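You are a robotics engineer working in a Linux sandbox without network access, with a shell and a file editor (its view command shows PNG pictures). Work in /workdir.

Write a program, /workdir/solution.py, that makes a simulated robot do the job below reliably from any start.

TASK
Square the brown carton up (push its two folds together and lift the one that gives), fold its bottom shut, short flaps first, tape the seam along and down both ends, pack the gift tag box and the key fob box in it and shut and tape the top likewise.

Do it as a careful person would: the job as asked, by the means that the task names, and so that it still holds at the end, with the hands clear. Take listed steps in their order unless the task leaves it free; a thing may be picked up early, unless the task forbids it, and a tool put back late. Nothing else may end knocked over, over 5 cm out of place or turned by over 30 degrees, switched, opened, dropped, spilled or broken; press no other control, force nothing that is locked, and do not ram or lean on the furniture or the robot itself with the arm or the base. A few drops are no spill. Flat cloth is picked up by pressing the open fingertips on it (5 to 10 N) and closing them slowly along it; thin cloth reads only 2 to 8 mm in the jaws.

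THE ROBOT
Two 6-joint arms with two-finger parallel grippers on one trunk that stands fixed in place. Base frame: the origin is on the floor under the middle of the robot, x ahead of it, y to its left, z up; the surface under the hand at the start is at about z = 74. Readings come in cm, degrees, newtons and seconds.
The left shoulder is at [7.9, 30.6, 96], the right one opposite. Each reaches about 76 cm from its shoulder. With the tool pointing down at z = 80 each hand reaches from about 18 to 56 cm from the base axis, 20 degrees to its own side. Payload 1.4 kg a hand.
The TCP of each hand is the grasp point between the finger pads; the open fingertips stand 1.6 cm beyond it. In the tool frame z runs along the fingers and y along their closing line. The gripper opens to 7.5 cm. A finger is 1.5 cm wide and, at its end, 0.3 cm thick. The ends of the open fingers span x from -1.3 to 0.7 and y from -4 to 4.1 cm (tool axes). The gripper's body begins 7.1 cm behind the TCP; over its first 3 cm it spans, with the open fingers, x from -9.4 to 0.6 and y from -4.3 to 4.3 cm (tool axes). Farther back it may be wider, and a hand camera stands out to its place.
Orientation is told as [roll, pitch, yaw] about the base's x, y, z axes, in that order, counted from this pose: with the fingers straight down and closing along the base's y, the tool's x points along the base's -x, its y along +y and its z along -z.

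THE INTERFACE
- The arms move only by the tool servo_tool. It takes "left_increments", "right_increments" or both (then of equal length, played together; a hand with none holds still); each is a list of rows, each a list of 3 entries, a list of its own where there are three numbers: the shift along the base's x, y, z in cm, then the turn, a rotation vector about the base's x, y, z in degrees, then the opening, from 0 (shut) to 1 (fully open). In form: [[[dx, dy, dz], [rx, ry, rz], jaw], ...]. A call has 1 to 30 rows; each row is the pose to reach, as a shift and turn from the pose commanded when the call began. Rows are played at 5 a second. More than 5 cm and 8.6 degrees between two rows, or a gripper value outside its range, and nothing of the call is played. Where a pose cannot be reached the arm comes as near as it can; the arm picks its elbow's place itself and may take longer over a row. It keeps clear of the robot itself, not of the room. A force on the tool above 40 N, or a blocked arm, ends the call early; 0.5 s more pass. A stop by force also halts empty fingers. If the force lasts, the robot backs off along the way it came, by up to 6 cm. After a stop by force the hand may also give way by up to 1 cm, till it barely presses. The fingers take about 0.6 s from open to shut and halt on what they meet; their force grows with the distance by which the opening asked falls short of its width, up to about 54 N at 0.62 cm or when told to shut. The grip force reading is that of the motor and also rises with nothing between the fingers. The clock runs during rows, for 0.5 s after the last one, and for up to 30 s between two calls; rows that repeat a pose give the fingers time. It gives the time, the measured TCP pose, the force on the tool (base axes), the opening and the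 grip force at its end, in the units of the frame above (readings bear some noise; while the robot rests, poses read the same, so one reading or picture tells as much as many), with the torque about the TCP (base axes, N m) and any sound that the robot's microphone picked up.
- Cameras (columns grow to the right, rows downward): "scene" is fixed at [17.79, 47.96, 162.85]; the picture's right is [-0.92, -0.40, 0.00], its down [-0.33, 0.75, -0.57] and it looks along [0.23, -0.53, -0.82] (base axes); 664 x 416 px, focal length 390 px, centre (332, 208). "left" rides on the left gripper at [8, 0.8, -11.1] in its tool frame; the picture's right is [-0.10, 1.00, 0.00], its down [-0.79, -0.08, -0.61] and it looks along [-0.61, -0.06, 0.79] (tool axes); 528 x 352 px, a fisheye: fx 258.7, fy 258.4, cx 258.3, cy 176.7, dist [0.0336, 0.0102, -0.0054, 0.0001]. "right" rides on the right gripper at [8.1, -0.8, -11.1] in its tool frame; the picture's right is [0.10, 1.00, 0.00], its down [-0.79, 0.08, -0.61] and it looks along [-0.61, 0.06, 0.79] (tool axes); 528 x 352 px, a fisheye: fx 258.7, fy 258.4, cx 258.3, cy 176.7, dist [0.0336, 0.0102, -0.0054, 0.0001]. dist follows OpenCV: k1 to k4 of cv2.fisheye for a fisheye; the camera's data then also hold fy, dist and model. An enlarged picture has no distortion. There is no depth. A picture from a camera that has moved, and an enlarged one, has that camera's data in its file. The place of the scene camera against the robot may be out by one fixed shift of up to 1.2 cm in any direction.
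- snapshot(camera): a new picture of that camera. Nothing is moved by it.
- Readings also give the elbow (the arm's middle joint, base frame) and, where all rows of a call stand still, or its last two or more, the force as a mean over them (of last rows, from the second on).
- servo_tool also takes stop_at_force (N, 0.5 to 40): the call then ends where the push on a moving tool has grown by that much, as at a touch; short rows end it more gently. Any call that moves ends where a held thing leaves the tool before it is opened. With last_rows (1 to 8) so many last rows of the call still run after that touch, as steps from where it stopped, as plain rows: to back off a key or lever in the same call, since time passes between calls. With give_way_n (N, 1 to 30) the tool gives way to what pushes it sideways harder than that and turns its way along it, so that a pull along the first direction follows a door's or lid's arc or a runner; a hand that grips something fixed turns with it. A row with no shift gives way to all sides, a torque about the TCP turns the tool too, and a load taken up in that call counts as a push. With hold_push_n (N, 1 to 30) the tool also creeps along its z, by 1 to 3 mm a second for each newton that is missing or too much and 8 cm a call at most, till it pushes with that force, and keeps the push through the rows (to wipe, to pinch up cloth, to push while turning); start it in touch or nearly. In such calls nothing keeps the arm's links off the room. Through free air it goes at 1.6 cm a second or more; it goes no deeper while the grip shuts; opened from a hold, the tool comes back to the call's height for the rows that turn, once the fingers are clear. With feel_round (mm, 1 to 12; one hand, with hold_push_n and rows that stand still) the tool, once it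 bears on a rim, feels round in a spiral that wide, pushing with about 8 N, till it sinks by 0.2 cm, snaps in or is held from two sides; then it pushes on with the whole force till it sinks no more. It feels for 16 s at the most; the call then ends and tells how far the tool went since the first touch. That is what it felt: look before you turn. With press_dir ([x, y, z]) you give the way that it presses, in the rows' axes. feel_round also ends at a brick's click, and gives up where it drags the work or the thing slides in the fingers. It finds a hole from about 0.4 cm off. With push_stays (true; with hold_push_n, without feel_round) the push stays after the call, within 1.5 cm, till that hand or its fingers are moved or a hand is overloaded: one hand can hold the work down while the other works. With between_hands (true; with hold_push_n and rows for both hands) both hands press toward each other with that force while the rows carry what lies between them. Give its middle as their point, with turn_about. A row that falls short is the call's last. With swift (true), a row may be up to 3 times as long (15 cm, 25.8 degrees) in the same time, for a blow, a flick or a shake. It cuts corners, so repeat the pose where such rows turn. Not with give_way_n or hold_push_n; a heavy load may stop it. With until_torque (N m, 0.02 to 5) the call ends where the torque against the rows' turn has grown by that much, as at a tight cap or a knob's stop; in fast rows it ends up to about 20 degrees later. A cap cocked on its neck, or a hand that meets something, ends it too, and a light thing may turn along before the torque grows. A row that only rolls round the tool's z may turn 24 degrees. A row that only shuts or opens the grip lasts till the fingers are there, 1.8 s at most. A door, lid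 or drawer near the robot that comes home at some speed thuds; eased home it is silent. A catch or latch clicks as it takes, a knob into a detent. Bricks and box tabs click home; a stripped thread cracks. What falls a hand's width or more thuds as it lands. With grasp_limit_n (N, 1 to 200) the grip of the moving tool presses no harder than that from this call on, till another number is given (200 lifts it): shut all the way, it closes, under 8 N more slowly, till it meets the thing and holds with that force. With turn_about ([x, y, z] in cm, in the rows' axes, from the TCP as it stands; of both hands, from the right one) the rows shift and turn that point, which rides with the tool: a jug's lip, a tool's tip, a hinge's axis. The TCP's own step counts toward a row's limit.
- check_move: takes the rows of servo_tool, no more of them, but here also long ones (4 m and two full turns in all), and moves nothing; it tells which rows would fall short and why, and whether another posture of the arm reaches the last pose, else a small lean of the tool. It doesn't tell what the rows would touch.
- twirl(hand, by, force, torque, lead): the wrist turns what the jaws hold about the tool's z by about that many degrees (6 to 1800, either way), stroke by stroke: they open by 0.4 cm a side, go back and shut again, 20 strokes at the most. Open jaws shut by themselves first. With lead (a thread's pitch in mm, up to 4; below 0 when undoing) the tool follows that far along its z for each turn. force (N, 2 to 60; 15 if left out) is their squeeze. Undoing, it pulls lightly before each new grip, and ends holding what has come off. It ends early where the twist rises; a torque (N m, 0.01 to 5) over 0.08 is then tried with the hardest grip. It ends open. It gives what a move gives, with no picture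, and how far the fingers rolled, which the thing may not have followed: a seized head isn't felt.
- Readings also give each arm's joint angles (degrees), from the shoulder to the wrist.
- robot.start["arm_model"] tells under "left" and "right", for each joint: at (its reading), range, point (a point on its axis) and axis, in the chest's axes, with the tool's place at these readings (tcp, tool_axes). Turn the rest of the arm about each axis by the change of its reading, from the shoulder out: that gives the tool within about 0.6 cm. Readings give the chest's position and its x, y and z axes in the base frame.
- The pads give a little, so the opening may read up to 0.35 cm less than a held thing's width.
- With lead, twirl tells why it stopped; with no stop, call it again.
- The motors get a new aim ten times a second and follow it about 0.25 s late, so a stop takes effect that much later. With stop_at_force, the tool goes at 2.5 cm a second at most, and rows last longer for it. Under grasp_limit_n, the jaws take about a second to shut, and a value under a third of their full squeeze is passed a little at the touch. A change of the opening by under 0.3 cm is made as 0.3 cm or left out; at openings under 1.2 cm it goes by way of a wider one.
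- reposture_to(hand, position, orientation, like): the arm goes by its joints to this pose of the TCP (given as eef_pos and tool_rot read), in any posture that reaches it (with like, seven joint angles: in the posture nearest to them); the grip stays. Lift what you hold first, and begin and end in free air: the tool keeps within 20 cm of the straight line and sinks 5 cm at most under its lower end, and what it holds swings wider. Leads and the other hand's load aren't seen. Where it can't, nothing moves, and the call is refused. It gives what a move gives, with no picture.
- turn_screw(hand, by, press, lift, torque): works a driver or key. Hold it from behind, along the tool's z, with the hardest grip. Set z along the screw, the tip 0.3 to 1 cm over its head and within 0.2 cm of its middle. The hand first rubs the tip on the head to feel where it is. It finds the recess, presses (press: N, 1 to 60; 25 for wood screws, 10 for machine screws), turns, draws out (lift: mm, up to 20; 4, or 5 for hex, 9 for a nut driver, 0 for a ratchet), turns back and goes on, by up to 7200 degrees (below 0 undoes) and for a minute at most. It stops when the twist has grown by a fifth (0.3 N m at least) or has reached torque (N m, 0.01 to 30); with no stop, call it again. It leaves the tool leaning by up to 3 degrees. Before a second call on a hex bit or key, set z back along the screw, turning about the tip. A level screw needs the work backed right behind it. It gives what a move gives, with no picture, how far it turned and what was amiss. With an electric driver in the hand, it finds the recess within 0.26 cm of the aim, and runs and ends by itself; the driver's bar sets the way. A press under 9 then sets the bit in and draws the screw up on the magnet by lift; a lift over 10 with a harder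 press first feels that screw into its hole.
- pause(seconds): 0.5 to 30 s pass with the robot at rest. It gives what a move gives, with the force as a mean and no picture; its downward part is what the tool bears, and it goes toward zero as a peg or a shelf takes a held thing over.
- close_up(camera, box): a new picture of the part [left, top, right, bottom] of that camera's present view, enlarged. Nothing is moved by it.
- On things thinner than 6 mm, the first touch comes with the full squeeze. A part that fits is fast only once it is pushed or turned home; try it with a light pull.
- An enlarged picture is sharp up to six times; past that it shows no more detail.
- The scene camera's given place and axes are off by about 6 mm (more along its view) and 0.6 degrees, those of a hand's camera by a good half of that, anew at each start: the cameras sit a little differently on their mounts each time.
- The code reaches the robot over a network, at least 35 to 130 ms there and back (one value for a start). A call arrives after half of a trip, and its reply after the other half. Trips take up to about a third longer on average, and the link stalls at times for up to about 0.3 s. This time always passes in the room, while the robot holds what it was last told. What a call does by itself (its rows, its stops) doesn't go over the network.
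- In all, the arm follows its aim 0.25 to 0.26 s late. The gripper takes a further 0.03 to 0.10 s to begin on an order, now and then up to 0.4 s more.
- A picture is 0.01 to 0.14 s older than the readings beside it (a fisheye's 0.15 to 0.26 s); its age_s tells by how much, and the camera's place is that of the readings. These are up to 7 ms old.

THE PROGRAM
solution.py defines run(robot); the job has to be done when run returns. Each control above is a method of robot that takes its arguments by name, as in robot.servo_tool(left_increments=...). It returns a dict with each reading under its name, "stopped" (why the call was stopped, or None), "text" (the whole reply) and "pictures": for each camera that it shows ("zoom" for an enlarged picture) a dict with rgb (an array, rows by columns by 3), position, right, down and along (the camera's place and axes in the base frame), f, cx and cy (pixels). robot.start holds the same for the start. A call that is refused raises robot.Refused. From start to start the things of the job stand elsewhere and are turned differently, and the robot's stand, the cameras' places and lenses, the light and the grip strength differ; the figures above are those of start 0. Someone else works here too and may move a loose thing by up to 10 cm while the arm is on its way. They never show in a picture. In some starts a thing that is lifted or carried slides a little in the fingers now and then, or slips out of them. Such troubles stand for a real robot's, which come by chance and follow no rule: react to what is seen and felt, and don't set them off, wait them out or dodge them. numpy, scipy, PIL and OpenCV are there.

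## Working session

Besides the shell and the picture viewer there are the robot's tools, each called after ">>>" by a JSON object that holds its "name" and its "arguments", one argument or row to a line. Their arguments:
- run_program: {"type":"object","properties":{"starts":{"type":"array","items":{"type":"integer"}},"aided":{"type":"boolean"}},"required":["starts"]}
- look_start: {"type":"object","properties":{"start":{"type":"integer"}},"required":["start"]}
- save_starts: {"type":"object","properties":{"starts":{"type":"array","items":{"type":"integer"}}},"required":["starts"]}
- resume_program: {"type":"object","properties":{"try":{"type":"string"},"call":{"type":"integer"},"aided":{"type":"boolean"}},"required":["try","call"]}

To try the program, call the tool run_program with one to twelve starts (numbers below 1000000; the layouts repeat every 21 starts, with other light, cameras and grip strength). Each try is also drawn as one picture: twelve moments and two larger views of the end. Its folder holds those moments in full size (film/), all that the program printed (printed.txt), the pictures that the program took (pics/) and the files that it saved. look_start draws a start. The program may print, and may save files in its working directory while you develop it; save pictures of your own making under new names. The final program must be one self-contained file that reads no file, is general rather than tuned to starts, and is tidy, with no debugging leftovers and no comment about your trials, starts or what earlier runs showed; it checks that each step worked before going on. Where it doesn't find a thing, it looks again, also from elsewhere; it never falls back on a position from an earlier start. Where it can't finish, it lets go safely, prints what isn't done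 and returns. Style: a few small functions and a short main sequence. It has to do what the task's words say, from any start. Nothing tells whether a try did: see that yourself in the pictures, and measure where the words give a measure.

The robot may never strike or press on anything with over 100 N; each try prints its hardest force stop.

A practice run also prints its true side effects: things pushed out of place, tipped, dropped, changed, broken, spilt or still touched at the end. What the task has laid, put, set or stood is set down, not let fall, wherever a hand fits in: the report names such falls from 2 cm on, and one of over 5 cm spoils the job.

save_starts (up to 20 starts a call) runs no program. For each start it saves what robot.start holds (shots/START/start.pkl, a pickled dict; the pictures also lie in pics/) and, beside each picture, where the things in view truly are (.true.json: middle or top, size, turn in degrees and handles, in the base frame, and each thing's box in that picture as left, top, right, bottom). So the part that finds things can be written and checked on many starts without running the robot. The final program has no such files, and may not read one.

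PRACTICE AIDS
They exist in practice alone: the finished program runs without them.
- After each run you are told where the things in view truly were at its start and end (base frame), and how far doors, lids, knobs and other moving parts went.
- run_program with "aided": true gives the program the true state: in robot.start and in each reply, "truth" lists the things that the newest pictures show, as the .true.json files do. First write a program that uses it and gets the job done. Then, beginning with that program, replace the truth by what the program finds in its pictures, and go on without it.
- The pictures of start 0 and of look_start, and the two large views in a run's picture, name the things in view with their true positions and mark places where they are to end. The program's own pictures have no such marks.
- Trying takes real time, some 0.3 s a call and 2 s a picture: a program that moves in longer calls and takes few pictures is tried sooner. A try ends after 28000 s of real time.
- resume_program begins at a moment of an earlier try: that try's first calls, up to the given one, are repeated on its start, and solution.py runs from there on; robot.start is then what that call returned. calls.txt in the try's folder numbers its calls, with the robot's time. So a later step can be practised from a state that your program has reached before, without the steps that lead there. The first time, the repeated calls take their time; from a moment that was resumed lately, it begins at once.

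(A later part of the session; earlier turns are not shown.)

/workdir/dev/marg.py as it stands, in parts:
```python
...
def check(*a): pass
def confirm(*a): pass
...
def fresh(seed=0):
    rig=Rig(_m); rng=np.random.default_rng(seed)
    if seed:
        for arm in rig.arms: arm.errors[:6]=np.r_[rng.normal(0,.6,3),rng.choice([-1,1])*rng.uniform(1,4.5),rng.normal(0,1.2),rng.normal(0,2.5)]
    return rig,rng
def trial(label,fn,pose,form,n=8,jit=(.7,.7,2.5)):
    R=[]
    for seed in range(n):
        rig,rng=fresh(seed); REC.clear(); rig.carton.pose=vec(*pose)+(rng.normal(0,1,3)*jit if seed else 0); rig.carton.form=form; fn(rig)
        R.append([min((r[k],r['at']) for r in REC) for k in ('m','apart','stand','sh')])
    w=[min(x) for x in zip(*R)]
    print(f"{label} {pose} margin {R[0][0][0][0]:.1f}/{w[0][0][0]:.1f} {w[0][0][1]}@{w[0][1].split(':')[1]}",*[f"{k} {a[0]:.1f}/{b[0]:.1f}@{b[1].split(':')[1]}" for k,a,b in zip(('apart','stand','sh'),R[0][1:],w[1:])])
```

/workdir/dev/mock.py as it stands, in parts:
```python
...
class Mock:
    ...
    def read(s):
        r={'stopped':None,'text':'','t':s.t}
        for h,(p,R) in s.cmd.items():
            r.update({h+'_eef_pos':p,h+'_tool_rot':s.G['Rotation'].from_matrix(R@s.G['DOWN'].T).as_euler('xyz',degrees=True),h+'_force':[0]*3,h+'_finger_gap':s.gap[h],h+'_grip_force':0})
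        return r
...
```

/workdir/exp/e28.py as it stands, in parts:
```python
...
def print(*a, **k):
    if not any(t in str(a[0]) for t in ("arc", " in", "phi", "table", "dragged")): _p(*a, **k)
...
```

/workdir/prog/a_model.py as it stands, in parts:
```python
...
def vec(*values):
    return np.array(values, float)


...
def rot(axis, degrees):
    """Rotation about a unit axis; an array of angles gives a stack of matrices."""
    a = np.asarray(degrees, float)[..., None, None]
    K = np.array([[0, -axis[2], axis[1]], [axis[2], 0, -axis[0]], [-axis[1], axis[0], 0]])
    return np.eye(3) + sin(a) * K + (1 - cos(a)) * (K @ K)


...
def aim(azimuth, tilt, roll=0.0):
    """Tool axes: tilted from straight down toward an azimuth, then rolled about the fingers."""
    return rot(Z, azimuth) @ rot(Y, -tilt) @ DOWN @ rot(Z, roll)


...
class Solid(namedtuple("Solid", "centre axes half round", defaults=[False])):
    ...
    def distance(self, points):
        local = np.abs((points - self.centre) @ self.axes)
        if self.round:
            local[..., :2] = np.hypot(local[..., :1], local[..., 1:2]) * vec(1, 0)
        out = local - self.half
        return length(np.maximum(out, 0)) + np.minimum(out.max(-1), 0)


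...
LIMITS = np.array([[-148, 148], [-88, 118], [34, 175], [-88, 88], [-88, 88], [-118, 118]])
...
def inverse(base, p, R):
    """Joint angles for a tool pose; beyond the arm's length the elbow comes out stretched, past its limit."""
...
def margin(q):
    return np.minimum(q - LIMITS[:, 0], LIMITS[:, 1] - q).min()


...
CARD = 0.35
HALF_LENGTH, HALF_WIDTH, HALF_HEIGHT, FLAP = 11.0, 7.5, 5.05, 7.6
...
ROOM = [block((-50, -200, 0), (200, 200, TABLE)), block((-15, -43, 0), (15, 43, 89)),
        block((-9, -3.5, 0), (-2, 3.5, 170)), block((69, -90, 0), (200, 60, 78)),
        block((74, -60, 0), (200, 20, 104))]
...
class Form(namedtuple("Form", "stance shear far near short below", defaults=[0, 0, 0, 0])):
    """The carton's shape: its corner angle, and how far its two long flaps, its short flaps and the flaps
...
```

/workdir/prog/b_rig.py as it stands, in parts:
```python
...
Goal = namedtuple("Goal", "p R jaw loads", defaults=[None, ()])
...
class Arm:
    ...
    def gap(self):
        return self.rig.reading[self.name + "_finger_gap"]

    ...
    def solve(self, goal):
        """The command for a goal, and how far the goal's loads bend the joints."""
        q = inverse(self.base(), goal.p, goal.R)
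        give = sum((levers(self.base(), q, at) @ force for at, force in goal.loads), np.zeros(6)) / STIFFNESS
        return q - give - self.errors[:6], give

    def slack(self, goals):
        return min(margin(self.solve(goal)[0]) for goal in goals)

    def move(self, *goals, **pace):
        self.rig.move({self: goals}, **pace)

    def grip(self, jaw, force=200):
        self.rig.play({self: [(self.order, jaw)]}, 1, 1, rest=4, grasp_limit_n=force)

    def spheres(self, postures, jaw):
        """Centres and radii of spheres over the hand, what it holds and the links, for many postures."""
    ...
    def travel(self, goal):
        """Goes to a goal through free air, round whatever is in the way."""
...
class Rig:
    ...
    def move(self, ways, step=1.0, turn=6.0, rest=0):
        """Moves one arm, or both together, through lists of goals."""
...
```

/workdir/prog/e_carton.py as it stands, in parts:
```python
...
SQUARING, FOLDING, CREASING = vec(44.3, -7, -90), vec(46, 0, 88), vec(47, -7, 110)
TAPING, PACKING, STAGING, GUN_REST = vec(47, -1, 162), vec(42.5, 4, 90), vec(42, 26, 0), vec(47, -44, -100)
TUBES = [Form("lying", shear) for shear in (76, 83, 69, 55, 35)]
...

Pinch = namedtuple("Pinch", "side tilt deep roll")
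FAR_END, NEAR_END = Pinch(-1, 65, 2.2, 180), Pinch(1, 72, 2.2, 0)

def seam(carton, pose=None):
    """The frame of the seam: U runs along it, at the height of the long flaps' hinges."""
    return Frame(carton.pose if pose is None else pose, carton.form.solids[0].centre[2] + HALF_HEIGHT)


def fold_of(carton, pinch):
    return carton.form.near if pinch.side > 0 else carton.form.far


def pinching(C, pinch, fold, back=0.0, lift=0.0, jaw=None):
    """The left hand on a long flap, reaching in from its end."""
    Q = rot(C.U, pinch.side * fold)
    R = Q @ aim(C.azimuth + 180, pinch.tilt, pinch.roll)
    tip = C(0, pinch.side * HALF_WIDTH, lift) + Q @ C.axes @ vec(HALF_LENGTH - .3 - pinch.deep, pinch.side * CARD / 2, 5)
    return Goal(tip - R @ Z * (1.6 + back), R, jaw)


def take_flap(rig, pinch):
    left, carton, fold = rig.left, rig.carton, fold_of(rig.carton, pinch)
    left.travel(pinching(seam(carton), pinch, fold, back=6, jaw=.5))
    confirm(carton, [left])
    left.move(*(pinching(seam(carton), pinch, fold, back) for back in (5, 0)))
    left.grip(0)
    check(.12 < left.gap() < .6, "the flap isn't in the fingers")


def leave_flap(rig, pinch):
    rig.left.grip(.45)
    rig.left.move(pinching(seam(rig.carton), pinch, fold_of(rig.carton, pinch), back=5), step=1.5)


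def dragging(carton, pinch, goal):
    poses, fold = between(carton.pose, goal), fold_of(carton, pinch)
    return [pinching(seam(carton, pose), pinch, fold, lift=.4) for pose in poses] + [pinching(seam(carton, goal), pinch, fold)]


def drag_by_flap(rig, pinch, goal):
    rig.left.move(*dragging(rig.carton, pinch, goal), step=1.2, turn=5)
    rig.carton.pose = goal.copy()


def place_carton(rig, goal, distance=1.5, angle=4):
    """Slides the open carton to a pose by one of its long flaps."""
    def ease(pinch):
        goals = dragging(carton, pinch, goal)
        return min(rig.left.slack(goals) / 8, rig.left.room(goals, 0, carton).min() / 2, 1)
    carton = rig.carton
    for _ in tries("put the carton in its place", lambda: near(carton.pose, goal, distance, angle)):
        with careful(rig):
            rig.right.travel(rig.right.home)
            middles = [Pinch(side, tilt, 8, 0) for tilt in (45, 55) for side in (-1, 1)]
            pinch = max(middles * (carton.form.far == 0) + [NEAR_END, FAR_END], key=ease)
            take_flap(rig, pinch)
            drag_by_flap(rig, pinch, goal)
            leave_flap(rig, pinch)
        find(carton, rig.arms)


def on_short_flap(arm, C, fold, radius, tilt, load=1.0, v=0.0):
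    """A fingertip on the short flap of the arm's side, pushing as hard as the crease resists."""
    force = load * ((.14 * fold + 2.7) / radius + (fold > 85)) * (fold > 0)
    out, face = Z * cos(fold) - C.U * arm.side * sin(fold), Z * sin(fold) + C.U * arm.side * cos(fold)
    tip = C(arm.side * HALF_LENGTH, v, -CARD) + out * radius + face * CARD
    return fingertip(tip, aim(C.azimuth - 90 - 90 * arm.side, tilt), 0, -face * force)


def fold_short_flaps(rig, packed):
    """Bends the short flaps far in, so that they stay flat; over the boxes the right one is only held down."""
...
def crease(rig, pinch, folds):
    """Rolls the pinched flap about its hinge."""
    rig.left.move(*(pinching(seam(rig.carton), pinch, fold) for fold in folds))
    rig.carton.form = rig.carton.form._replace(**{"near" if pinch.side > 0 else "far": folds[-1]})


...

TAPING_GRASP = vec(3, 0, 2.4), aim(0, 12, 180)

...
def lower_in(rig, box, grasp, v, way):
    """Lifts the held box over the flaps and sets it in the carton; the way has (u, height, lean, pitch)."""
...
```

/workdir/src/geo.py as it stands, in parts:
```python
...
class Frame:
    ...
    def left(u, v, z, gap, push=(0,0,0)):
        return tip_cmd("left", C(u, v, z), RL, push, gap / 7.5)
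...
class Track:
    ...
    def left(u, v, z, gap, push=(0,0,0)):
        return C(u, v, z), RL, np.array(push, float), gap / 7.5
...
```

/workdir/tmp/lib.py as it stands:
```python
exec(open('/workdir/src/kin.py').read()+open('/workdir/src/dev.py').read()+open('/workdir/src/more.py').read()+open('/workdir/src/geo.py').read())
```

```bash
cd /workdir; python3 - <<'E'
p='prog/e_carton.py'; s=open(p).read()
s=s.replace("vec(47, -1, 162)","vec(45.3, -1.5, 163)").replace("aim(0, 12, 180)","aim(0, 0, 180)")
s=s.replace("fold_of(rig.carton, pinch), back=5), step=1.5)","fold_of(rig.carton, pinch), back=4), step=1.5)")
s=s.replace("fold, back=6, jaw=.5)","fold, back=5, jaw=.5)").replace("for back in (5, 0)","for back in (4, 0)")
open(p,'w').write(s)
E
cat > tmp/t3.py <<'E'
exec(open('/workdir/dev/marg.py').read())
form=Form('standing',92.6,below=90)
def short(rig): fold_short_flaps(rig,True)
def short0(rig): fold_short_flaps(rig,False)
def far(rig): take_flap(rig,FAR_END); crease(rig,FAR_END,(15,30,45,60,75,86,43)); leave_flap(rig,FAR_END)
def near_(rig): take_flap(rig,NEAR_END); drag_by_flap(rig,NEAR_END,CREASING); crease(rig,NEAR_END,(15,30,45,60,75,86,43)); drag_by_flap(rig,NEAR_END,TAPING);leave_flap(rig,NEAR_END)
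def pk(rig):
  for box,off,tilt,v,way in [(rig.tags, 3.2, 4, 0, [(-1.5, 22, 15, 10), (-3.5, 13, 10, 3), (-5.5, 7, 12, 0), (-7, 1.3, 12, 0)]),(rig.fobs, 2.8, 0, .6, [(1.5, 22, 15, 10), (.8, 13, 10, 4), (.2, 7, 8, 2), (-.2, .9, 7, 0)])]:
    box.pose=STAGING; lower_in(rig,box,(Z * (box.height + .1) - X * off, aim(0, tilt)),v,way)
for p in [(46,0,88),(44,0,88),(44,2,88),(43,3,88),(42.5,4,90),(44,4,88),(44,2,82)]:
  for f in (short0,short,far,near_,pk): trial(f'{f.__name__:7s}',f,p,form,n=8)
E
time python3 tmp/t3.py
```

```text
short0  (46, 0, 88) margin 21.4/9.0 r4@251 apart 1.8/1.1@259 stand 25.5/24.1@256 sh 35.0/33.4@251
short   (46, 0, 88) margin 24.8/12.7 r4@251 apart 3.5/2.8@259 stand 23.1/21.9@256 sh 32.5/30.9@251
far     (46, 0, 88) margin 5.9/-20.1 l3@198 apart 39.7/37.3@266 stand 18.3/15.6@266 sh 30.8/28.1@266
near_   (46, 0, 88) margin 9.2/2.3 l4@266 apart 23.1/22.2@216 stand -1.1/-1.8@207 sh 19.4/17.7@207
pk      (46, 0, 88) margin 5.2/-6.2 l3@385 apart 18.4/15.9@385 stand 14.5/13.6@384 sh 22.1/21.2@384
short0  (44, 0, 88) margin 24.3/12.4 r4@251 apart 1.8/1.1@259 stand 23.4/22.0@256 sh 33.0/31.4@251
short   (44, 0, 88) margin 25.3/15.4 r4@251 apart 3.6/2.8@259 stand 21.1/19.9@256 sh 30.5/29.0@251
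far     (44, 0, 88) margin 1.9/-10.5 l4@266 apart 38.9/36.6@266 stand 16.3/13.6@266 sh 29.0/26.4@266
near_   (44, 0, 88) margin 9.2/2.3 l4@266 apart 23.1/22.2@216 stand -1.1/-1.8@207 sh 19.4/17.7@207
pk      (44, 0, 88) margin 13.9/9.1 l4@391 apart 17.7/15.1@385 stand 14.5/13.6@385 sh 22.1/21.2@384
short0  (44, 2, 88) margin 20.4/11.5 l4@251 apart 1.8/1.0@259 stand 23.4/22.0@256 sh 33.2/31.7@251
short   (44, 2, 88) margin 19.9/11.9 l6@251 apart 3.6/2.7@259 stand 21.0/19.8@256 sh 30.8/29.2@251
far     (44, 2, 88) margin 2.2/-10.6 l4@266 apart 40.7/38.4@266 stand 16.3/13.6@266 sh 28.3/25.6@266
near_   (44, 2, 88) margin 9.2/-1.0 l6@198 apart 23.1/22.2@216 stand -1.1/-1.8@207 sh 19.4/17.7@207
pk      (44, 2, 88) margin 15.0/10.4 l4@391 apart 19.6/17.0@385 stand 14.5/13.6@385 sh 22.1/21.2@384
short0  (43, 3, 88) margin 17.7/10.4 l6@251 apart 1.8/0.9@259 stand 22.4/20.9@256 sh 32.5/30.9@251
short   (43, 3, 88) margin 17.0/9.4 l6@251 apart 3.6/2.7@259 stand 20.0/18.8@256 sh 30.0/28.5@251
far     (43, 3, 88) margin 0.4/-12.7 l4@266 apart 41.2/39.0@266 stand 15.3/12.6@266 sh 27.1/24.4@266
near_   (43, 3, 88) margin 7.2/-5.5 l6@198 apart 23.1/22.2@216 stand -1.1/-1.8@207 sh 19.4/17.7@207
pk      (43, 3, 88) margin 16.6/12.3 l4@391 apart 20.3/17.7@385 stand 14.3/12.6@385 sh 22.1/21.2@384
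short0  (42.5, 4, 90) margin 18.2/10.9 l6@251 apart 1.8/0.9@259 stand 22.3/20.5@256 sh 32.2/29.6@251
short   (42.5, 4, 90) margin 17.4/9.9 l6@251 apart 3.6/2.7@259 stand 19.8/17.9@256 sh 29.7/27.1@251
far     (42.5, 4, 90) margin -2.6/-16.0 l4@266 apart 41.6/39.4@266 stand 14.1/11.5@266 sh 25.9/23.2@266
near_   (42.5, 4, 90) margin 8.0/-4.8 l6@198 apart 23.1/22.2@216 stand -1.1/-1.8@207 sh 19.4/17.7@207
pk      (42.5, 4, 90) margin 18.0/13.8 l4@391 apart 20.7/18.1@385 stand 13.9/12.2@385 sh 22.1/20.6@384
short0  (44, 4, 88) margin 15.4/7.1 l4@251 apart 1.8/0.9@259 stand 23.4/21.9@256 sh 33.6/32.0@251
short   (44, 4, 88) margin 14.6/7.2 l6@251 apart 3.6/2.7@259 stand 21.0/19.7@256 sh 31.2/29.5@251
far     (44, 4, 88) margin 2.8/-10.4 l4@266 apart 42.2/40.2@266 stand 16.3/13.6@266 sh 27.8/25.0@266
near_   (44, 4, 88) margin 2.6/-9.0 l6@198 apart 23.1/22.2@216 stand -1.1/-1.8@207 sh 19.4/17.7@207
pk      (44, 4, 88) margin 15.8/11.4 l4@391 apart 21.5/19.0@385 stand 14.5/13.6@385 sh 22.1/21.2@384
short0  (44, 2, 82) margin 8.4/-2.8 l4@251 apart 1.8/1.0@259 stand 22.0/20.3@251 sh 30.7/29.1@251
short   (44, 2, 82) margin 10.2/1.4 l4@251 apart 3.6/2.8@256 stand 19.7/17.9@251 sh 28.4/26.8@251
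far     (44, 2, 82) margin -7.1/-20.1 l3@198 apart 41.4/39.5@266 stand 18.3/15.5@266 sh 29.9/27.1@266
near_   (44, 2, 82) margin -5.0/-15.1 l6@198 apart 23.1/22.2@216 stand -1.1/-1.8@207 sh 19.4/17.7@207
pk      (44, 2, 82) margin 12.8/8.1 l4@391 apart 21.1/18.5@385 stand 14.5/13.4@385 sh 22.1/21.2@384
real	0m9.093s
user	0m8.910s
sys	0m0.039s
```

```bash
cd /workdir; cat > tmp/t3.py <<'E'
exec(open('/workdir/dev/marg.py').read())
form=Form('standing',92.6,below=90)
R=[fresh(s) for s in range(8)]; J=[r[1].normal(0,1,3)*vec(.7,.7,2.5) for r in R]
def worst(fn,pose):
    m=99
    for (rig,_),j in zip(R,J):
        rig.carton.form=form; m=min(m,fn(rig,seam(rig.carton,vec(*pose)+j)))
    return m
def pin(p): return lambda rig,C: rig.left.slack([pinching(C,p,f,b) for f,b in ((0,5),(0,0),(45,0),(86,0),(43,4))])
def short(rig,C): return min(a.slack([on_short_flap(a,C,*s) for s in ((-40,9,55),(20,6,55),(90,5.5,32),(167,6.3,12))]) for a in rig.arms)
for az in (90,100,110,120,130,140):
  for x,y in ((44,0),(44,-4),(47,0),(47,-4),(47,-8),(50,-4)):
    print(az,x,y,'short %4.0f'%worst(short,(x,y,az)),*['%s%d/%d %4.0f'%('A' if s<0 else 'B',t,r,worst(pin(Pinch(s,t,2.2,r)),(x,y,az))) for s,t,r in ((-1,72,0),(-1,80,0),(-1,65,180),(-1,72,180),(1,72,0),(1,80,0),(1,65,-180))],sep=' | ')
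E
time python3 tmp/t3.py
```

```text
90 | 44 | 0 | short    8 | A72/0  -25 | A80/0  -21 | A65/180  -13 | A72/180   -9 | B72/0  -64 | B80/0  -62 | B65/-180  -41
90 | 44 | -4 | short   -1 | A72/0  -22 | A80/0  -19 | A65/180  -11 | A72/180  -12 | B72/0  -61 | B80/0  -55 | B65/-180  -42
90 | 47 | 0 | short    1 | A72/0  -20 | A80/0  -20 | A65/180  -15 | A72/180  -20 | B72/0  -65 | B80/0  -62 | B65/-180  -57
90 | 47 | -4 | short   -8 | A72/0  -15 | A80/0  -13 | A65/180   -5 | A72/180  -11 | B72/0  -62 | B80/0  -58 | B65/-180  -61
90 | 47 | -8 | short  -18 | A72/0  -12 | A80/0  -10 | A65/180  -12 | A72/180  -20 | B72/0  -58 | B80/0   -1 | B65/-180  -60
90 | 50 | -4 | short  -25 | A72/0  -20 | A80/0  -20 | A65/180  -20 | A72/180  -20 | B72/0  -63 | B80/0  -59 | B65/-180  -64
100 | 44 | 0 | short  -23 | A72/0  -34 | A80/0  -31 | A65/180  -23 | A72/180  -20 | B72/0  -39 | B80/0   -8 | B65/-180  -50
100 | 44 | -4 | short  -36 | A72/0  -29 | A80/0  -28 | A65/180  -21 | A72/180  -28 | B72/0   -1 | B80/0   -8 | B65/-180  -61
100 | 47 | 0 | short  -30 | A72/0  -26 | A80/0  -24 | A65/180  -16 | A72/180  -20 | B72/0  -56 | B80/0   -2 | B65/-180  -42
100 | 47 | -4 | short  -34 | A72/0  -22 | A80/0  -21 | A65/180  -19 | A72/180  -27 | B72/0  -16 | B80/0   -2 | B65/-180  -59
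100 | 47 | -8 | short  -38 | A72/0  -18 | A80/0  -17 | A65/180  -26 | A72/180  -33 | B72/0    2 | B80/0    0 | B65/-180  -59
100 | 50 | -4 | short  -33 | A72/0  -16 | A80/0  -14 | A65/180  -18 | A72/180  -27 | B72/0  -37 | B80/0    4 | B65/-180  -56
110 | 44 | 0 | short  -37 | A72/0  -41 | A80/0  -40 | A65/180  -34 | A72/180  -34 | B72/0  -10 | B80/0  -19 | B65/-180  -63
110 | 44 | -4 | short  -41 | A72/0  -35 | A80/0  -34 | A65/180  -33 | A72/180  -39 | B72/0  -10 | B80/0  -18 | B65/-180  -63
110 | 47 | 0 | short  -37 | A72/0  -32 | A80/0  -32 | A65/180  -26 | A72/180  -33 | B72/0   -4 | B80/0  -13 | B65/-180  -61
110 | 47 | -4 | short  -40 | A72/0  -28 | A80/0  -27 | A65/180  -32 | A72/180  -38 | B72/0   -4 | B80/0  -11 | B65/-180  -61
110 | 47 | -8 | short  -43 | A72/0  -22 | A80/0  -22 | A65/180  -37 | A72/180  -42 | B72/0   -2 | B80/0   -9 | B65/-180  -62
110 | 50 | -4 | short  -39 | A72/0  -21 | A80/0  -20 | A65/180  -31 | A72/180  -38 | B72/0    2 | B80/0   -5 | B65/-180  -64
120 | 44 | 0 | short  -42 | A72/0  -45 | A80/0  -46 | A65/180  -42 | A72/180  -43 | B72/0  -22 | B80/0  -30 | B65/-180  -59
120 | 44 | -4 | short  -45 | A72/0  -37 | A80/0  -39 | A65/180  -43 | A72/180  -47 | B72/0  -19 | B80/0  -26 | B65/-180  -59
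120 | 47 | 0 | short  -42 | A72/0  -37 | A80/0  -38 | A65/180  -37 | A72/180  -43 | B72/0  -15 | B80/0  -22 | B65/-180  -61
120 | 47 | -4 | short  -44 | A72/0  -31 | A80/0  -32 | A65/180  -42 | A72/180  -47 | B72/0  -13 | B80/0  -19 | B65/-180  -57
120 | 47 | -8 | short  -47 | A72/0  -24 | A80/0  -26 | A65/180  -46 | A72/180  -50 | B72/0  -10 | B80/0  -16 | B65/-180  -59
120 | 50 | -4 | short  -44 | A72/0  -24 | A80/0  -25 | A65/180  -41 | A72/180  -46 | B72/0   -7 | B80/0  -13 | B65/-180  -57
130 | 44 | 0 | short  -46 | A72/0  -44 | A80/0  -49 | A65/180  -49 | A72/180  -51 | B72/0  -31 | B80/0  -38 | B65/-180  -64
130 | 44 | -4 | short  -48 | A72/0  -34 | A80/0  -39 | A65/180  -52 | A72/180  -54 | B72/0  -27 | B80/0  -33 | B65/-180  -67
130 | 47 | 0 | short  -46 | A72/0  -37 | A80/0  -41 | A65/180  -47 | A72/180  -50 | B72/0  -24 | B80/0  -30 | B65/-180  -62
130 | 47 | -4 | short  -48 | A72/0  -29 | A80/0  -33 | A65/180  -51 | A72/180  -54 | B72/0  -20 | B80/0  -26 | B65/-180  -63
130 | 47 | -8 | short  -49 | A72/0  -21 | A80/0  -26 | A65/180  -54 | A72/180  -56 | B72/0  -16 | B80/0  -22 | B65/-180  -66
130 | 50 | -4 | short  -47 | A72/0  -24 | A80/0  -27 | A65/180  -50 | A72/180  -53 | B72/0  -14 | B80/0  -20 | B65/-180  -63
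140 | 44 | 0 | short  -49 | A72/0  -37 | A80/0  -45 | A65/180  -57 | A72/180  -58 | B72/0  -38 | B80/0  -45 | B65/-180  -61
140 | 44 | -4 | short  -51 | A72/0  -28 | A80/0  -34 | A65/180  -63 | A72/180  -63 | B72/0  -33 | B80/0  -39 | B65/-180  -58
140 | 47 | 0 | short  -49 | A72/0  -33 | A80/0  -38 | A65/180  -56 | A72/180  -57 | B72/0  -31 | B80/0  -37 | B65/-180  -63
140 | 47 | -4 | short  -50 | A72/0  -24 | A80/0  -30 | A65/180  -59 | A72/180  -60 | B72/0  -26 | B80/0  -31 | B65/-180  -61
140 | 47 | -8 | short  -51 | A72/0  -16 | A80/0  -22 | A65/180  -62 | A72/180  -63 | B72/0  -21 | B80/0  -26 | B65/-180  -59
140 | 50 | -4 | short  -50 | A72/0  -20 | A80/0  -25 | A65/180  -58 | A72/180  -59 | B72/0  -20 | B80/0  -25 | B65/-180  -63
real	0m3.478s
user	0m3.049s
sys	0m0.074s
```

```bash
cd /workdir; cat > tmp/t3.py <<'E'
exec(open('/workdir/dev/marg.py').read())
form=Form('standing',92.6,below=90)
rig,_=fresh(); rig.carton.form=form
for pose,p in [((47,-4,90),Pinch(-1,72,2.2,0)),((47,-4,110),Pinch(-1,72,2.2,0)),((47,-4,90),Pinch(-1,65,2.2,180)),((47,-4,105),Pinch(-1,65,2.2,180)),((47,-7,110),Pinch(1,72,2.2,0))]:
    print(pose,p,*[rig.left.solve(pinching(seam(rig.carton,vec(*pose)),p,f))[0].round() for f in (0,45,86)])
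b=rig.left.shoulder
for side in (-1,1):
 for roll in (0,180):
  for tilt in (65,72,80,90):
    res=[]
    for az,x,y in product(range(40,200,10),range(38,56,3),range(-16,17,4)):
        C=seam(rig.carton,vec(x,y,az)); m=99
        for f in (86,0,45):
            g=pinching(C,Pinch(side,tilt,2.2,roll),f); q=inverse(b,g.p,g.R); m=min(m,margin(q),(q[2]-34)/2)
            if m<5: break
        res.append((round(m),x,y,az))
    print(side,roll,tilt,sorted(res)[::-1][:5])
E
time python3 tmp/t3.py
```

```text
(47, -4, 90) Pinch(side=-1, tilt=72, deep=2.2, roll=0) [-11.  49.  73.  27.  69.  58.] [-14.  34. 121. -39.  60.  70.] [-16.  56. 129. -93.  56.  88.]
(47, -4, 110) Pinch(side=-1, tilt=72, deep=2.2, roll=0) [-12.  29. 114. -22.  54.  26.] [-22.  27. 141. -62.  34.  55.] [ -28.   56.  143. -107.   24.   87.]
(47, -4, 90) Pinch(side=-1, tilt=65, deep=2.2, roll=180) [  -8.   57.   72.   34.   64. -109.] [ -10.   46.  109.  -31.   58. -103.] [-10.  60. 115. -82.  55. -91.]
(47, -4, 105) Pinch(side=-1, tilt=65, deep=2.2, roll=180) [  -8.   40.  108.   -8.   56. -136.] [ -12.   39.  129.  -55.   42. -116.] [-14.  57. 131. -96.  36. -92.]
(47, -7, 110) Pinch(side=1, tilt=72, deep=2.2, roll=0) [-33.  13. 143. -44.  35.  13.] [-20.  32. 125. -41.  60. -23.] [-16.  59. 114. -79.  72. -82.]
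-1 0 65 [(22, 53, -16, 150), (21, 53, -12, 160), (20, 50, -16, 150), (18, 53, -16, 160), (18, 47, -16, 150)]
-1 0 72 [(25, 53, -16, 160), (22, 50, -16, 160), (19, 47, -16, 160), (18, 53, -8, 170), (17, 53, -12, 160)]
-1 0 80 [(22, 53, -16, 170), (19, 53, -12, 170), (19, 50, -16, 170), (18, 53, -16, 160), (16, 50, -12, 170)]
-1 0 90 [(20, 53, -16, 180), (18, 50, -16, 180), (15, 53, -16, 170), (15, 50, -16, 90), (15, 47, -16, 180)]
-1 180 65 [(10, 50, -4, 90), (9, 53, 8, 100), (9, 50, 16, 100), (9, 47, 8, 90), (9, 44, -8, 80)]
-1 180 72 [(13, 53, 8, 100), (11, 47, 4, 90), (11, 44, -8, 80), (10, 50, 12, 100), (10, 50, 0, 90)]
-1 180 80 [(9, 47, 0, 90), (8, 53, 16, 110), (8, 53, 8, 100), (8, 50, 8, 100), (8, 50, 0, 90)]
-1 180 90 [(5, 53, 16, 120), (5, 50, 8, 110), (5, 50, -12, 80), (5, 47, -16, 180), (5, 38, -8, 80)]
1 0 65 [(23, 53, -16, 120), (20, 53, -12, 120), (20, 47, -16, 110), (18, 53, -8, 120), (18, 50, -16, 110)]
1 0 72 [(24, 53, -16, 110), (20, 53, -12, 110), (20, 50, -16, 110), (17, 53, -16, 120), (17, 50, -12, 110)]
1 0 80 [(22, 50, -16, 100), (21, 53, -16, 100), (19, 53, -16, 110), (18, 50, -12, 100), (17, 53, -12, 100)]
1 0 90 [(20, 53, -16, 90), (16, 53, -16, 100), (16, 50, -16, 90), (15, 53, -12, 90), (14, 50, -12, 90)]
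1 180 65 [(9, 47, -8, 190), (9, 44, -8, 190), (8, 41, -8, 190), (8, 38, -12, 180), (7, 41, -12, 180)]
1 180 72 [(11, 44, -8, 190), (11, 38, -12, 180), (8, 44, -4, 190), (8, 41, -8, 190), (7, 41, -4, 190)]
1 180 80 [(8, 41, -4, 190), (8, 41, -8, 190), (6, 44, -8, 190), (6, 38, 12, 110), (6, 38, -4, 190)]
1 180 90 [(6, 38, 16, 110), (5, 53, -8, 90), (5, 50, -16, 90), (5, 47, -12, 190), (5, 47, -12, 160)]
real	0m4.127s
user	0m3.520s
sys	0m0.054s
```

```bash
cd /workdir; cat > tmp/t3.py <<'E'
exec(open('/workdir/dev/marg.py').read())
form=Form('standing',92.6,below=90)
R=[fresh(s) for s in range(8)]; J=[r[1].normal(0,1,3)*vec(.7,.7,2.5) for r in R]
def worst(fn,pose):
    m=(99,)
    for (rig,_),j in zip(R,J):
        rig.carton.form=form
        for i,(a,g) in enumerate(fn(rig,seam(rig.carton,vec(*pose)+j))):
            q=a.solve(g)[0]; d=np.minimum(q-LIMITS[:,0],LIMITS[:,1]-q); d[2]=min(175-q[2],(q[2]-34)/2); m=min(m,(d.min(),f'{a.name[0]}{d.argmin()+1}@{i}'))
    return m
def pin(p,S=((0,5),(0,0),(45,0),(86,0),(43,4))): return lambda rig,C: [(rig.left,pinching(C,p,f,b)) for f,b in S]
def short(rig,C): return [(a,on_short_flap(a,C,*s)) for s in ((-30,8,50),(0,6,50),(90,5.5,32),(167,6.3,12)) for a in rig.arms]
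F='%3.0f %s'
if __name__=='__main__':
 for az in (85,90,95):
  for x,y in product((42,45,48),(0,-4,-8)):
    print(az,x,y,'short '+F%worst(short,(x,y,az)),*[f'A{t} '+F%worst(pin(Pinch(-1,t,2.2,0),((0,5),(0,0),(40,0))),(x,y,az)) for t in (72,80)],sep=' | ')
 for t in (72,82):
  res=[]
  for p in product((47,50,53),(-12,-16,-20),range(90,170,10)):
    a,b=worst(pin(Pinch(-1,t,2.2,0),((40,0),(86,0),(43,4))),p),worst(pin(Pinch(1,t,2.2,0)),p); res.append((min(a[0],b[0]),p,F%a,F%b,a[0],b[0]))
  for k in (0,4,5): print(t,k,[r[1:4] for r in sorted(res,key=lambda r:-r[k])[:4]])
E
time python3 tmp/t3.py
```

```text
85 | 42 | 0 | short  18 l4@0 | A72 -10 l4@0 | A80 -34 l4@0
85 | 42 | -4 | short  18 r4@1 | A72   5 l3@0 | A80  -4 l4@0
85 | 42 | -8 | short  10 r4@1 | A72   9 l3@0 | A80   8 l5@0
85 | 45 | 0 | short  13 l4@0 | A72 -19 l4@0 | A80 -34 l4@0
85 | 45 | -4 | short  14 r4@1 | A72 -10 l3@0 | A80 -16 l4@0
85 | 45 | -8 | short   6 r4@1 | A72 -10 l3@0 | A80  -6 l3@0
85 | 48 | 0 | short   5 l4@0 | A72 -19 l4@0 | A80 -33 l4@0
85 | 48 | -4 | short   8 l3@6 | A72 -10 l3@0 | A80 -17 l4@0
85 | 48 | -8 | short  -2 l3@6 | A72 -10 l3@0 | A80 -10 l3@0
90 | 42 | 0 | short  16 r4@1 | A72  14 l3@0 | A80   2 l4@0
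90 | 42 | -4 | short   9 r4@1 | A72  16 l5@0 | A80   8 l5@0
90 | 42 | -8 | short   1 r4@1 | A72  18 l5@0 | A80  10 l5@0
90 | 45 | 0 | short  11 r4@1 | A72   4 l3@0 | A80 -12 l4@0
90 | 45 | -4 | short   4 r4@1 | A72   9 l3@0 | A80   8 l5@0
90 | 45 | -8 | short  -4 r4@1 | A72  13 l3@0 | A80   9 l5@0
90 | 48 | 0 | short   5 r4@1 | A72 -10 l3@0 | A80 -19 l4@0
90 | 48 | -4 | short  -3 r4@1 | A72 -10 l3@0 | A80  -7 l3@0
90 | 48 | -8 | short -11 r4@1 | A72   1 l3@0 | A80   8 l3@0
95 | 42 | 0 | short   6 r4@1 | A72  16 l5@0 | A80   8 l5@0
95 | 42 | -4 | short  -1 r4@1 | A72  17 l5@0 | A80   9 l5@0
95 | 42 | -8 | short  -8 r4@1 | A72  20 l5@0 | A80  12 l5@0
95 | 45 | 0 | short  -1 r4@1 | A72  16 l5@0 | A80   8 l5@0
95 | 45 | -4 | short  -8 r4@1 | A72  17 l5@0 | A80   9 l5@0
95 | 45 | -8 | short -15 r4@1 | A72  19 l5@0 | A80  12 l5@0
95 | 48 | 0 | short -13 r4@1 | A72   8 l3@0 | A80   8 l5@0
95 | 48 | -4 | short -26 r4@1 | A72  13 l3@0 | A80   9 l5@0
95 | 48 | -8 | short -30 r4@1 | A72  15 l3@0 | A80  12 l5@0
72 0 [((53, -20, 130), '  6 l4@1', '  7 l4@3'), ((53, -20, 100), '  6 l4@1', '  5 l3@3'), ((53, -20, 160), ' 13 l3@1', '  5 l4@3'), ((53, -20, 140), ' 11 l4@1', '  4 l4@3')]
72 4 [((53, -20, 150), ' 19 l4@1', '  3 l4@3'), ((53, -16, 160), ' 17 l5@1', ' -1 l4@3'), ((50, -20, 150), ' 16 l4@1', ' -0 l4@3'), ((47, -20, 150), ' 14 l4@1', ' -4 l4@3')]
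72 5 [((53, -20, 110), '  4 l4@1', ' 18 l3@3'), ((53, -16, 110), ' -2 l4@1', ' 16 l4@3'), ((47, -20, 100), ' -3 l4@1', ' 14 l5@3'), ((50, -20, 110), ' -1 l4@1', ' 14 l4@3')]
82 0 [((50, -20, 90), '  8 l4@1', ' 11 l3@3'), ((53, -20, 100), '  7 l4@1', ' 15 l3@3'), ((53, -16, 90), '  9 l4@1', '  7 l3@3'), ((53, -20, 160), ' 19 l4@1', '  6 l4@3')]
82 4 [((53, -20, 160), ' 19 l4@1', '  6 l4@3'), ((50, -20, 160), ' 16 l4@1', '  3 l4@3'), ((47, -20, 160), ' 14 l4@1', '  0 l4@3'), ((53, -20, 90), ' 13 l4@1', ' -1 l3@3')]
82 5 [((53, -16, 100), '  3 l4@1', ' 16 l4@3'), ((53, -20, 100), '  7 l4@1', ' 15 l3@3'), ((50, -20, 100), '  2 l4@1', ' 14 l4@3'), ((47, -20, 90), '  3 l4@1', ' 13 l5@3')]
real	0m3.097s
user	0m3.097s
sys	0m0.054s
```

```bash
cd /workdir; cat > tmp/t4.py <<'E'
__name__='x'; exec(open('/workdir/tmp/t3.py').read())
rig=R[0][0]; rig.carton.form=form
for t in (72,80):
 for pose in ((45.3,-1.5,163),(45.3,-1.5,150)):
  g=pinching(seam(rig.carton,vec(*pose)),Pinch(1,t,2.2,0),43,4); q=inverse(rig.left.shoulder,g.p,g.R); c,rad=rig.left.spheres(q[None],.45); d=ROOM[1].distance(c[0])-rad
  print(g.p,q,c[0][d[rad==0].argmin()],d[rad==0].min(),d[rad>0].min())
for t in (72,76,80):
  print('take',t,[(p,F%worst(pin(Pinch(-1,t,2.2,0),((0,5),(0,0),(40,0))),p)) for p in ((42.5,0,90),(42.5,-2,90),(42,-2,91),(41,-2,90))])
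res=[]
for p in product((49,51,53),(-16,-19,-22),(85,90,95,100)):
    a=[worst(pin(Pinch(-1,t,2.2,0),((30,0),(84,0),(43,4))),p) for t in (72,76,80)];b=[worst(pin(Pinch(1,t,2.2,0),((0,5),(0,0),(45,0),(84,0))),p) for t in (72,78,84)]
    res.append((min(a[1][0],max(b)[0]),p,[F%x for x in a+b]))
for r in sorted(res)[::-1][:12]: print(r[1:])
E
time python3 tmp/t4.py
```

```text
[31.19 -0.36 89.32] [-56.6   13.47 160.08 -68.95 -26.35 -51.03] [13.93 -0.28 86.77] -1.0714133874058653 4.792294072686415
[31.81  2.78 89.32] [-41.33  11.35 165.05 -73.34   1.13 -44.17] [15.01  6.74 86.77] 0.0067354326847741675 5.5447100020682125
[30.86 -0.8  88.76] [-62.17  24.11 159.94 -84.78 -37.94 -49.17] [14.   -2.45 84.57] -0.9994930849553683 2.0711443713098134
[31.39  2.43 88.76] [-47.25  23.59 167.44 -93.61 -10.31 -44.77] [14.59  4.62 84.57] -0.41063995020188315 2.508500614187204
take 72 [((42.5, 0, 90), ' 12 l3@0'), ((42.5, -2, 90), ' 15 l3@0'), ((42, -2, 91), ' 16 l5@0'), ((41, -2, 90), ' 15 l5@0')]
take 76 [((42.5, 0, 90), '  9 l4@0'), ((42.5, -2, 90), ' 11 l5@0'), ((42, -2, 91), ' 11 l5@0'), ((41, -2, 90), ' 11 l5@0')]
take 80 [((42.5, 0, 90), '  0 l4@0'), ((42.5, -2, 90), '  7 l5@0'), ((42, -2, 91), '  7 l5@0'), ((41, -2, 90), '  7 l5@0')]
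((53, -22, 100), [' 10 l4@1', ' 10 l4@1', ' 10 l4@1', '  2 l3@3', ' 10 l3@3', ' 15 l3@3'])
((51, -22, 95), ['  9 l4@1', '  9 l4@1', '  9 l4@1', ' -0 l3@3', '  8 l3@3', ' 14 l3@3'])
((53, -19, 95), ['  8 l4@1', '  9 l4@1', '  9 l4@1', ' -4 l3@3', '  7 l3@3', ' 13 l3@3'])
((49, -22, 90), ['  8 l4@1', '  9 l4@1', '  9 l4@1', ' -4 l3@3', '  7 l3@3', ' 13 l3@3'])
((53, -22, 95), [' 12 l4@1', ' 12 l4@1', ' 13 l4@1', '-10 l3@3', '  1 l3@3', '  9 l3@3'])
((53, -16, 90), ['  8 l4@1', '  9 l4@1', '  9 l4@1', '-10 l3@2', '  2 l3@3', '  9 l5@3'])
((51, -19, 90), ['  8 l4@1', '  8 l4@1', '  9 l4@1', '-10 l3@3', '  5 l3@3', ' 11 l3@3'])
((49, -19, 85), ['  8 l4@1', '  8 l4@1', '  9 l4@1', '-26 l4@3', '  2 l5@3', '  8 l5@3'])
((51, -22, 90), [' 11 l4@1', ' 12 l4@1', ' 12 l4@1', '-10 l3@3', ' -2 l3@3', '  7 l3@3'])
((51, -22, 100), ['  7 l4@1', '  7 l4@1', '  7 l4@1', '  9 l3@3', ' 15 l3@3', ' 17 l4@3'])
((53, -19, 100), ['  6 l4@1', '  6 l4@1', '  6 l4@1', '  8 l3@3', ' 13 l3@3', ' 17 l4@3'])
((49, -22, 95), ['  6 l4@1', '  6 l4@1', '  6 l4@1', '  8 l3@3', ' 14 l3@3', ' 18 l4@3'])
real	0m2.404s
user	0m1.794s
sys	0m0.136s
```

```bash
cd /workdir; python3 - <<'E'
p='prog/e_carton.py'; s=open(p).read()
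a=s.index('def pinching('); b=s.index('def dragging(')
s=s[:a]+'''def pinching(C, pinch, fold, out=0.0, lift=0.0, jaw=None):
    """The left hand on a long flap, reaching in from its end, or that far out beyond its edge."""
    Q = rot(C.U, pinch.side * fold)
    R = Q @ aim(C.azimuth + 180, pinch.tilt)
    on_flap = vec(HALF_LENGTH - .3 - pinch.deep, pinch.side * CARD / 2, 5 + out)
    return Goal(C(0, pinch.side * HALF_WIDTH, lift) + Q @ C.axes @ on_flap - R @ Z * 1.6, R, jaw)


def take_flap(rig, pinch):
    left, carton, fold = rig.left, rig.carton, fold_of(rig.carton, pinch)
    left.travel(pinching(seam(carton), pinch, fold, out=5, jaw=.5))
    confirm(carton, [left])
    left.move(*(pinching(seam(carton), pinch, fold, out) for out in (4.5, 0)))
    left.grip(0)
    check(.12 < left.gap() < .6, "the flap isn't in the fingers")


def leave_flap(rig, pinch):
    rig.left.grip(.45)
    rig.left.move(pinching(seam(rig.carton), pinch, fold_of(rig.carton, pinch), out=4.5), step=1.5)


'''+s[b:]
s=s.replace('"side tilt deep roll"','"side tilt deep"').replace('Pinch(-1, 65, 2.2, 180), Pinch(1, 72, 2.2, 0)','Pinch(-1, 75, 2.2), Pinch(1, 82, 2.2)').replace('Pinch(side, tilt, 8, 0)','Pinch(side, tilt, 8)')
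open(p,'w').write(s)
E
cat > tmp/t3.py <<'E'
exec(open('/workdir/dev/marg.py').read())
FORMS=[Form('standing',87.4),Form('standing',92.6,below=90)]
R=[fresh(s) for s in range(8)]; J=[r[1].normal(0,1,3)*vec(.7,.7,2.5) for r in R]
def worst(fn,pose,form):
    m=(99,)
    for (rig,_),j in zip(R,J):
        rig.carton.form=form
        for i,(a,g) in enumerate(fn(rig,seam(rig.carton,vec(*pose)+j))):
            q=a.solve(g)[0]; d=np.minimum(q-LIMITS[:,0],LIMITS[:,1]-q); d[2]=min(175-q[2],(q[2]-34)/2); m=min(m,(d.min(),f'{a.name[0]}{d.argmin()+1}@{i}'))
    return m
def pin(p,S): return lambda rig,C: [(rig.left,pinching(C,p,f,b)) for f,b in S]
def short(rig,C): return [(a,on_short_flap(a,C,*s)) for s in ((-30,8,50),(0,6,50),(90,5.5,32),(167,6.3,12)) for a in rig.arms]
F='%3.0f %s'
if __name__=='__main__':
 for form in FORMS:
  for p in ((42.5,0,90),(42.5,-2,90),(41,-1,90),(44,-1,91),(41,0,92),(39.5,-1,90)):
    print(p,'short '+F%worst(short,p,form),*[f'A{t} '+F%worst(pin(Pinch(-1,t,2.2),((0,5),(0,0),(40,0))),p,form) for t in (72,76,80)],sep=' | ')
  res=[]
  for p in product((45,47,49,51,53),(-10,-13,-16,-19,-22),(85,90,95,100)):
    a=[worst(pin(Pinch(-1,t,2.2),((30,0),(84,0),(43,4.5))),p,form) for t in (74,)];b=[worst(pin(Pinch(1,t,2.2),((0,5),(0,0),(45,0),(84,0))),p,form) for t in (74,82)]
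    res.append((min(a[0][0],max(b)[0]),p,[F%x for x in a+b]))
  for r in sorted(res)[::-1][:14]: print(r[1:])
E
time python3 tmp/t3.py
```

```text
(42.5, 0, 90) | short  -1 r4@1 | A72   6 l3@0 | A76   8 l3@0 | A80   8 l5@0
(42.5, -2, 90) | short  -5 r4@1 | A72   8 l3@0 | A76  11 l3@0 | A80   9 l5@0
(41, -1, 90) | short  -0 r4@1 | A72  12 l3@0 | A76  13 l5@0 | A80   9 l5@0
(44, -1, 91) | short  -8 r4@1 | A72   4 l3@0 | A76   7 l3@0 | A80   9 l5@0
(41, 0, 92) | short  -3 r4@1 | A72  15 l3@0 | A76  13 l5@0 | A80   9 l5@0
(39.5, -1, 90) | short   2 r4@1 | A72  16 l3@0 | A76  13 l5@0 | A80   9 l5@0
((51, -22, 100), [' 17 l4@1', ' 13 l3@3', ' 20 l3@3'])
((53, -19, 100), [' 17 l4@1', ' 12 l3@3', ' 19 l3@3'])
((49, -22, 95), [' 16 l4@1', ' 12 l5@3', ' 19 l3@3'])
((51, -19, 95), [' 16 l4@1', '  8 l5@3', ' 16 l5@3'])
((53, -22, 100), [' 17 l3@0', '  8 l3@3', ' 16 l3@3'])
((47, -22, 90), [' 16 l4@1', '  7 l5@3', ' 15 l5@3'])
((49, -22, 100), [' 15 l4@1', ' 17 l5@3', ' 24 l3@3'])
((51, -22, 95), [' 17 l3@0', '  6 l3@3', ' 15 l3@3'])
((51, -19, 100), [' 14 l4@1', ' 14 l5@3', ' 22 l5@3'])
((47, -22, 95), [' 14 l4@1', ' 13 l5@3', ' 21 l5@3'])
((53, -16, 100), [' 14 l4@1', ' 10 l5@3', ' 18 l5@3'])
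((49, -22, 90), [' 16 l3@0', '  4 l3@3', ' 14 l3@3'])
((45, -22, 90), [' 13 l4@1', '  8 l5@3', ' 16 l5@3'])
((53, -19, 95), [' 16 l3@0', '  4 l3@3', ' 13 l3@3'])
(42.5, 0, 90) | short  16 r4@1 | A72  15 l3@0 | A76  12 l5@0 | A80   8 l5@0
(42.5, -2, 90) | short  12 r4@1 | A72  17 l3@0 | A76  13 l5@0 | A80   9 l5@0
(41, -1, 90) | short  16 r4@1 | A72  17 l5@0 | A76  13 l5@0 | A80   9 l5@0
(44, -1, 91) | short   9 r4@1 | A72  14 l3@0 | A76  13 l5@0 | A80   9 l5@0
(41, 0, 92) | short  14 r4@1 | A72  17 l5@0 | A76  13 l5@0 | A80   9 l5@0
(39.5, -1, 90) | short  18 r4@1 | A72  17 l5@0 | A76  13 l5@0 | A80   9 l5@0
((53, -22, 100), [' 10 l4@1', '  5 l3@3', ' 13 l3@3'])
((51, -22, 95), ['  9 l4@1', '  3 l3@3', ' 12 l3@3'])
((53, -19, 95), ['  9 l4@1', '  1 l3@3', ' 11 l3@3'])
((49, -22, 90), ['  8 l4@1', '  1 l3@3', ' 11 l3@3'])
((51, -19, 90), ['  8 l4@1', ' -3 l3@3', ' 10 l3@3'])
((47, -22, 85), ['  8 l4@1', ' -5 l3@3', '  9 l5@3'])
((51, -22, 100), ['  7 l4@1', ' 11 l3@3', ' 18 l3@3'])
((53, -16, 90), ['  8 l4@1', '-10 l3@3', '  7 l5@3'])
((53, -22, 95), [' 12 l4@1', '-10 l3@3', '  6 l3@3'])
((53, -19, 100), ['  6 l4@1', ' 10 l3@3', ' 17 l3@3'])
((49, -22, 95), ['  6 l4@1', ' 10 l3@3', ' 17 l3@3'])
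((49, -19, 85), ['  8 l4@1', '-10 l3@3', '  6 l5@3'])
((53, -16, 95), ['  6 l4@1', '  5 l5@3', ' 12 l5@3'])
((51, -19, 95), ['  5 l4@1', '  8 l5@3', ' 16 l3@3'])
real	0m4.459s
user	0m4.037s
sys	0m0.081s
```

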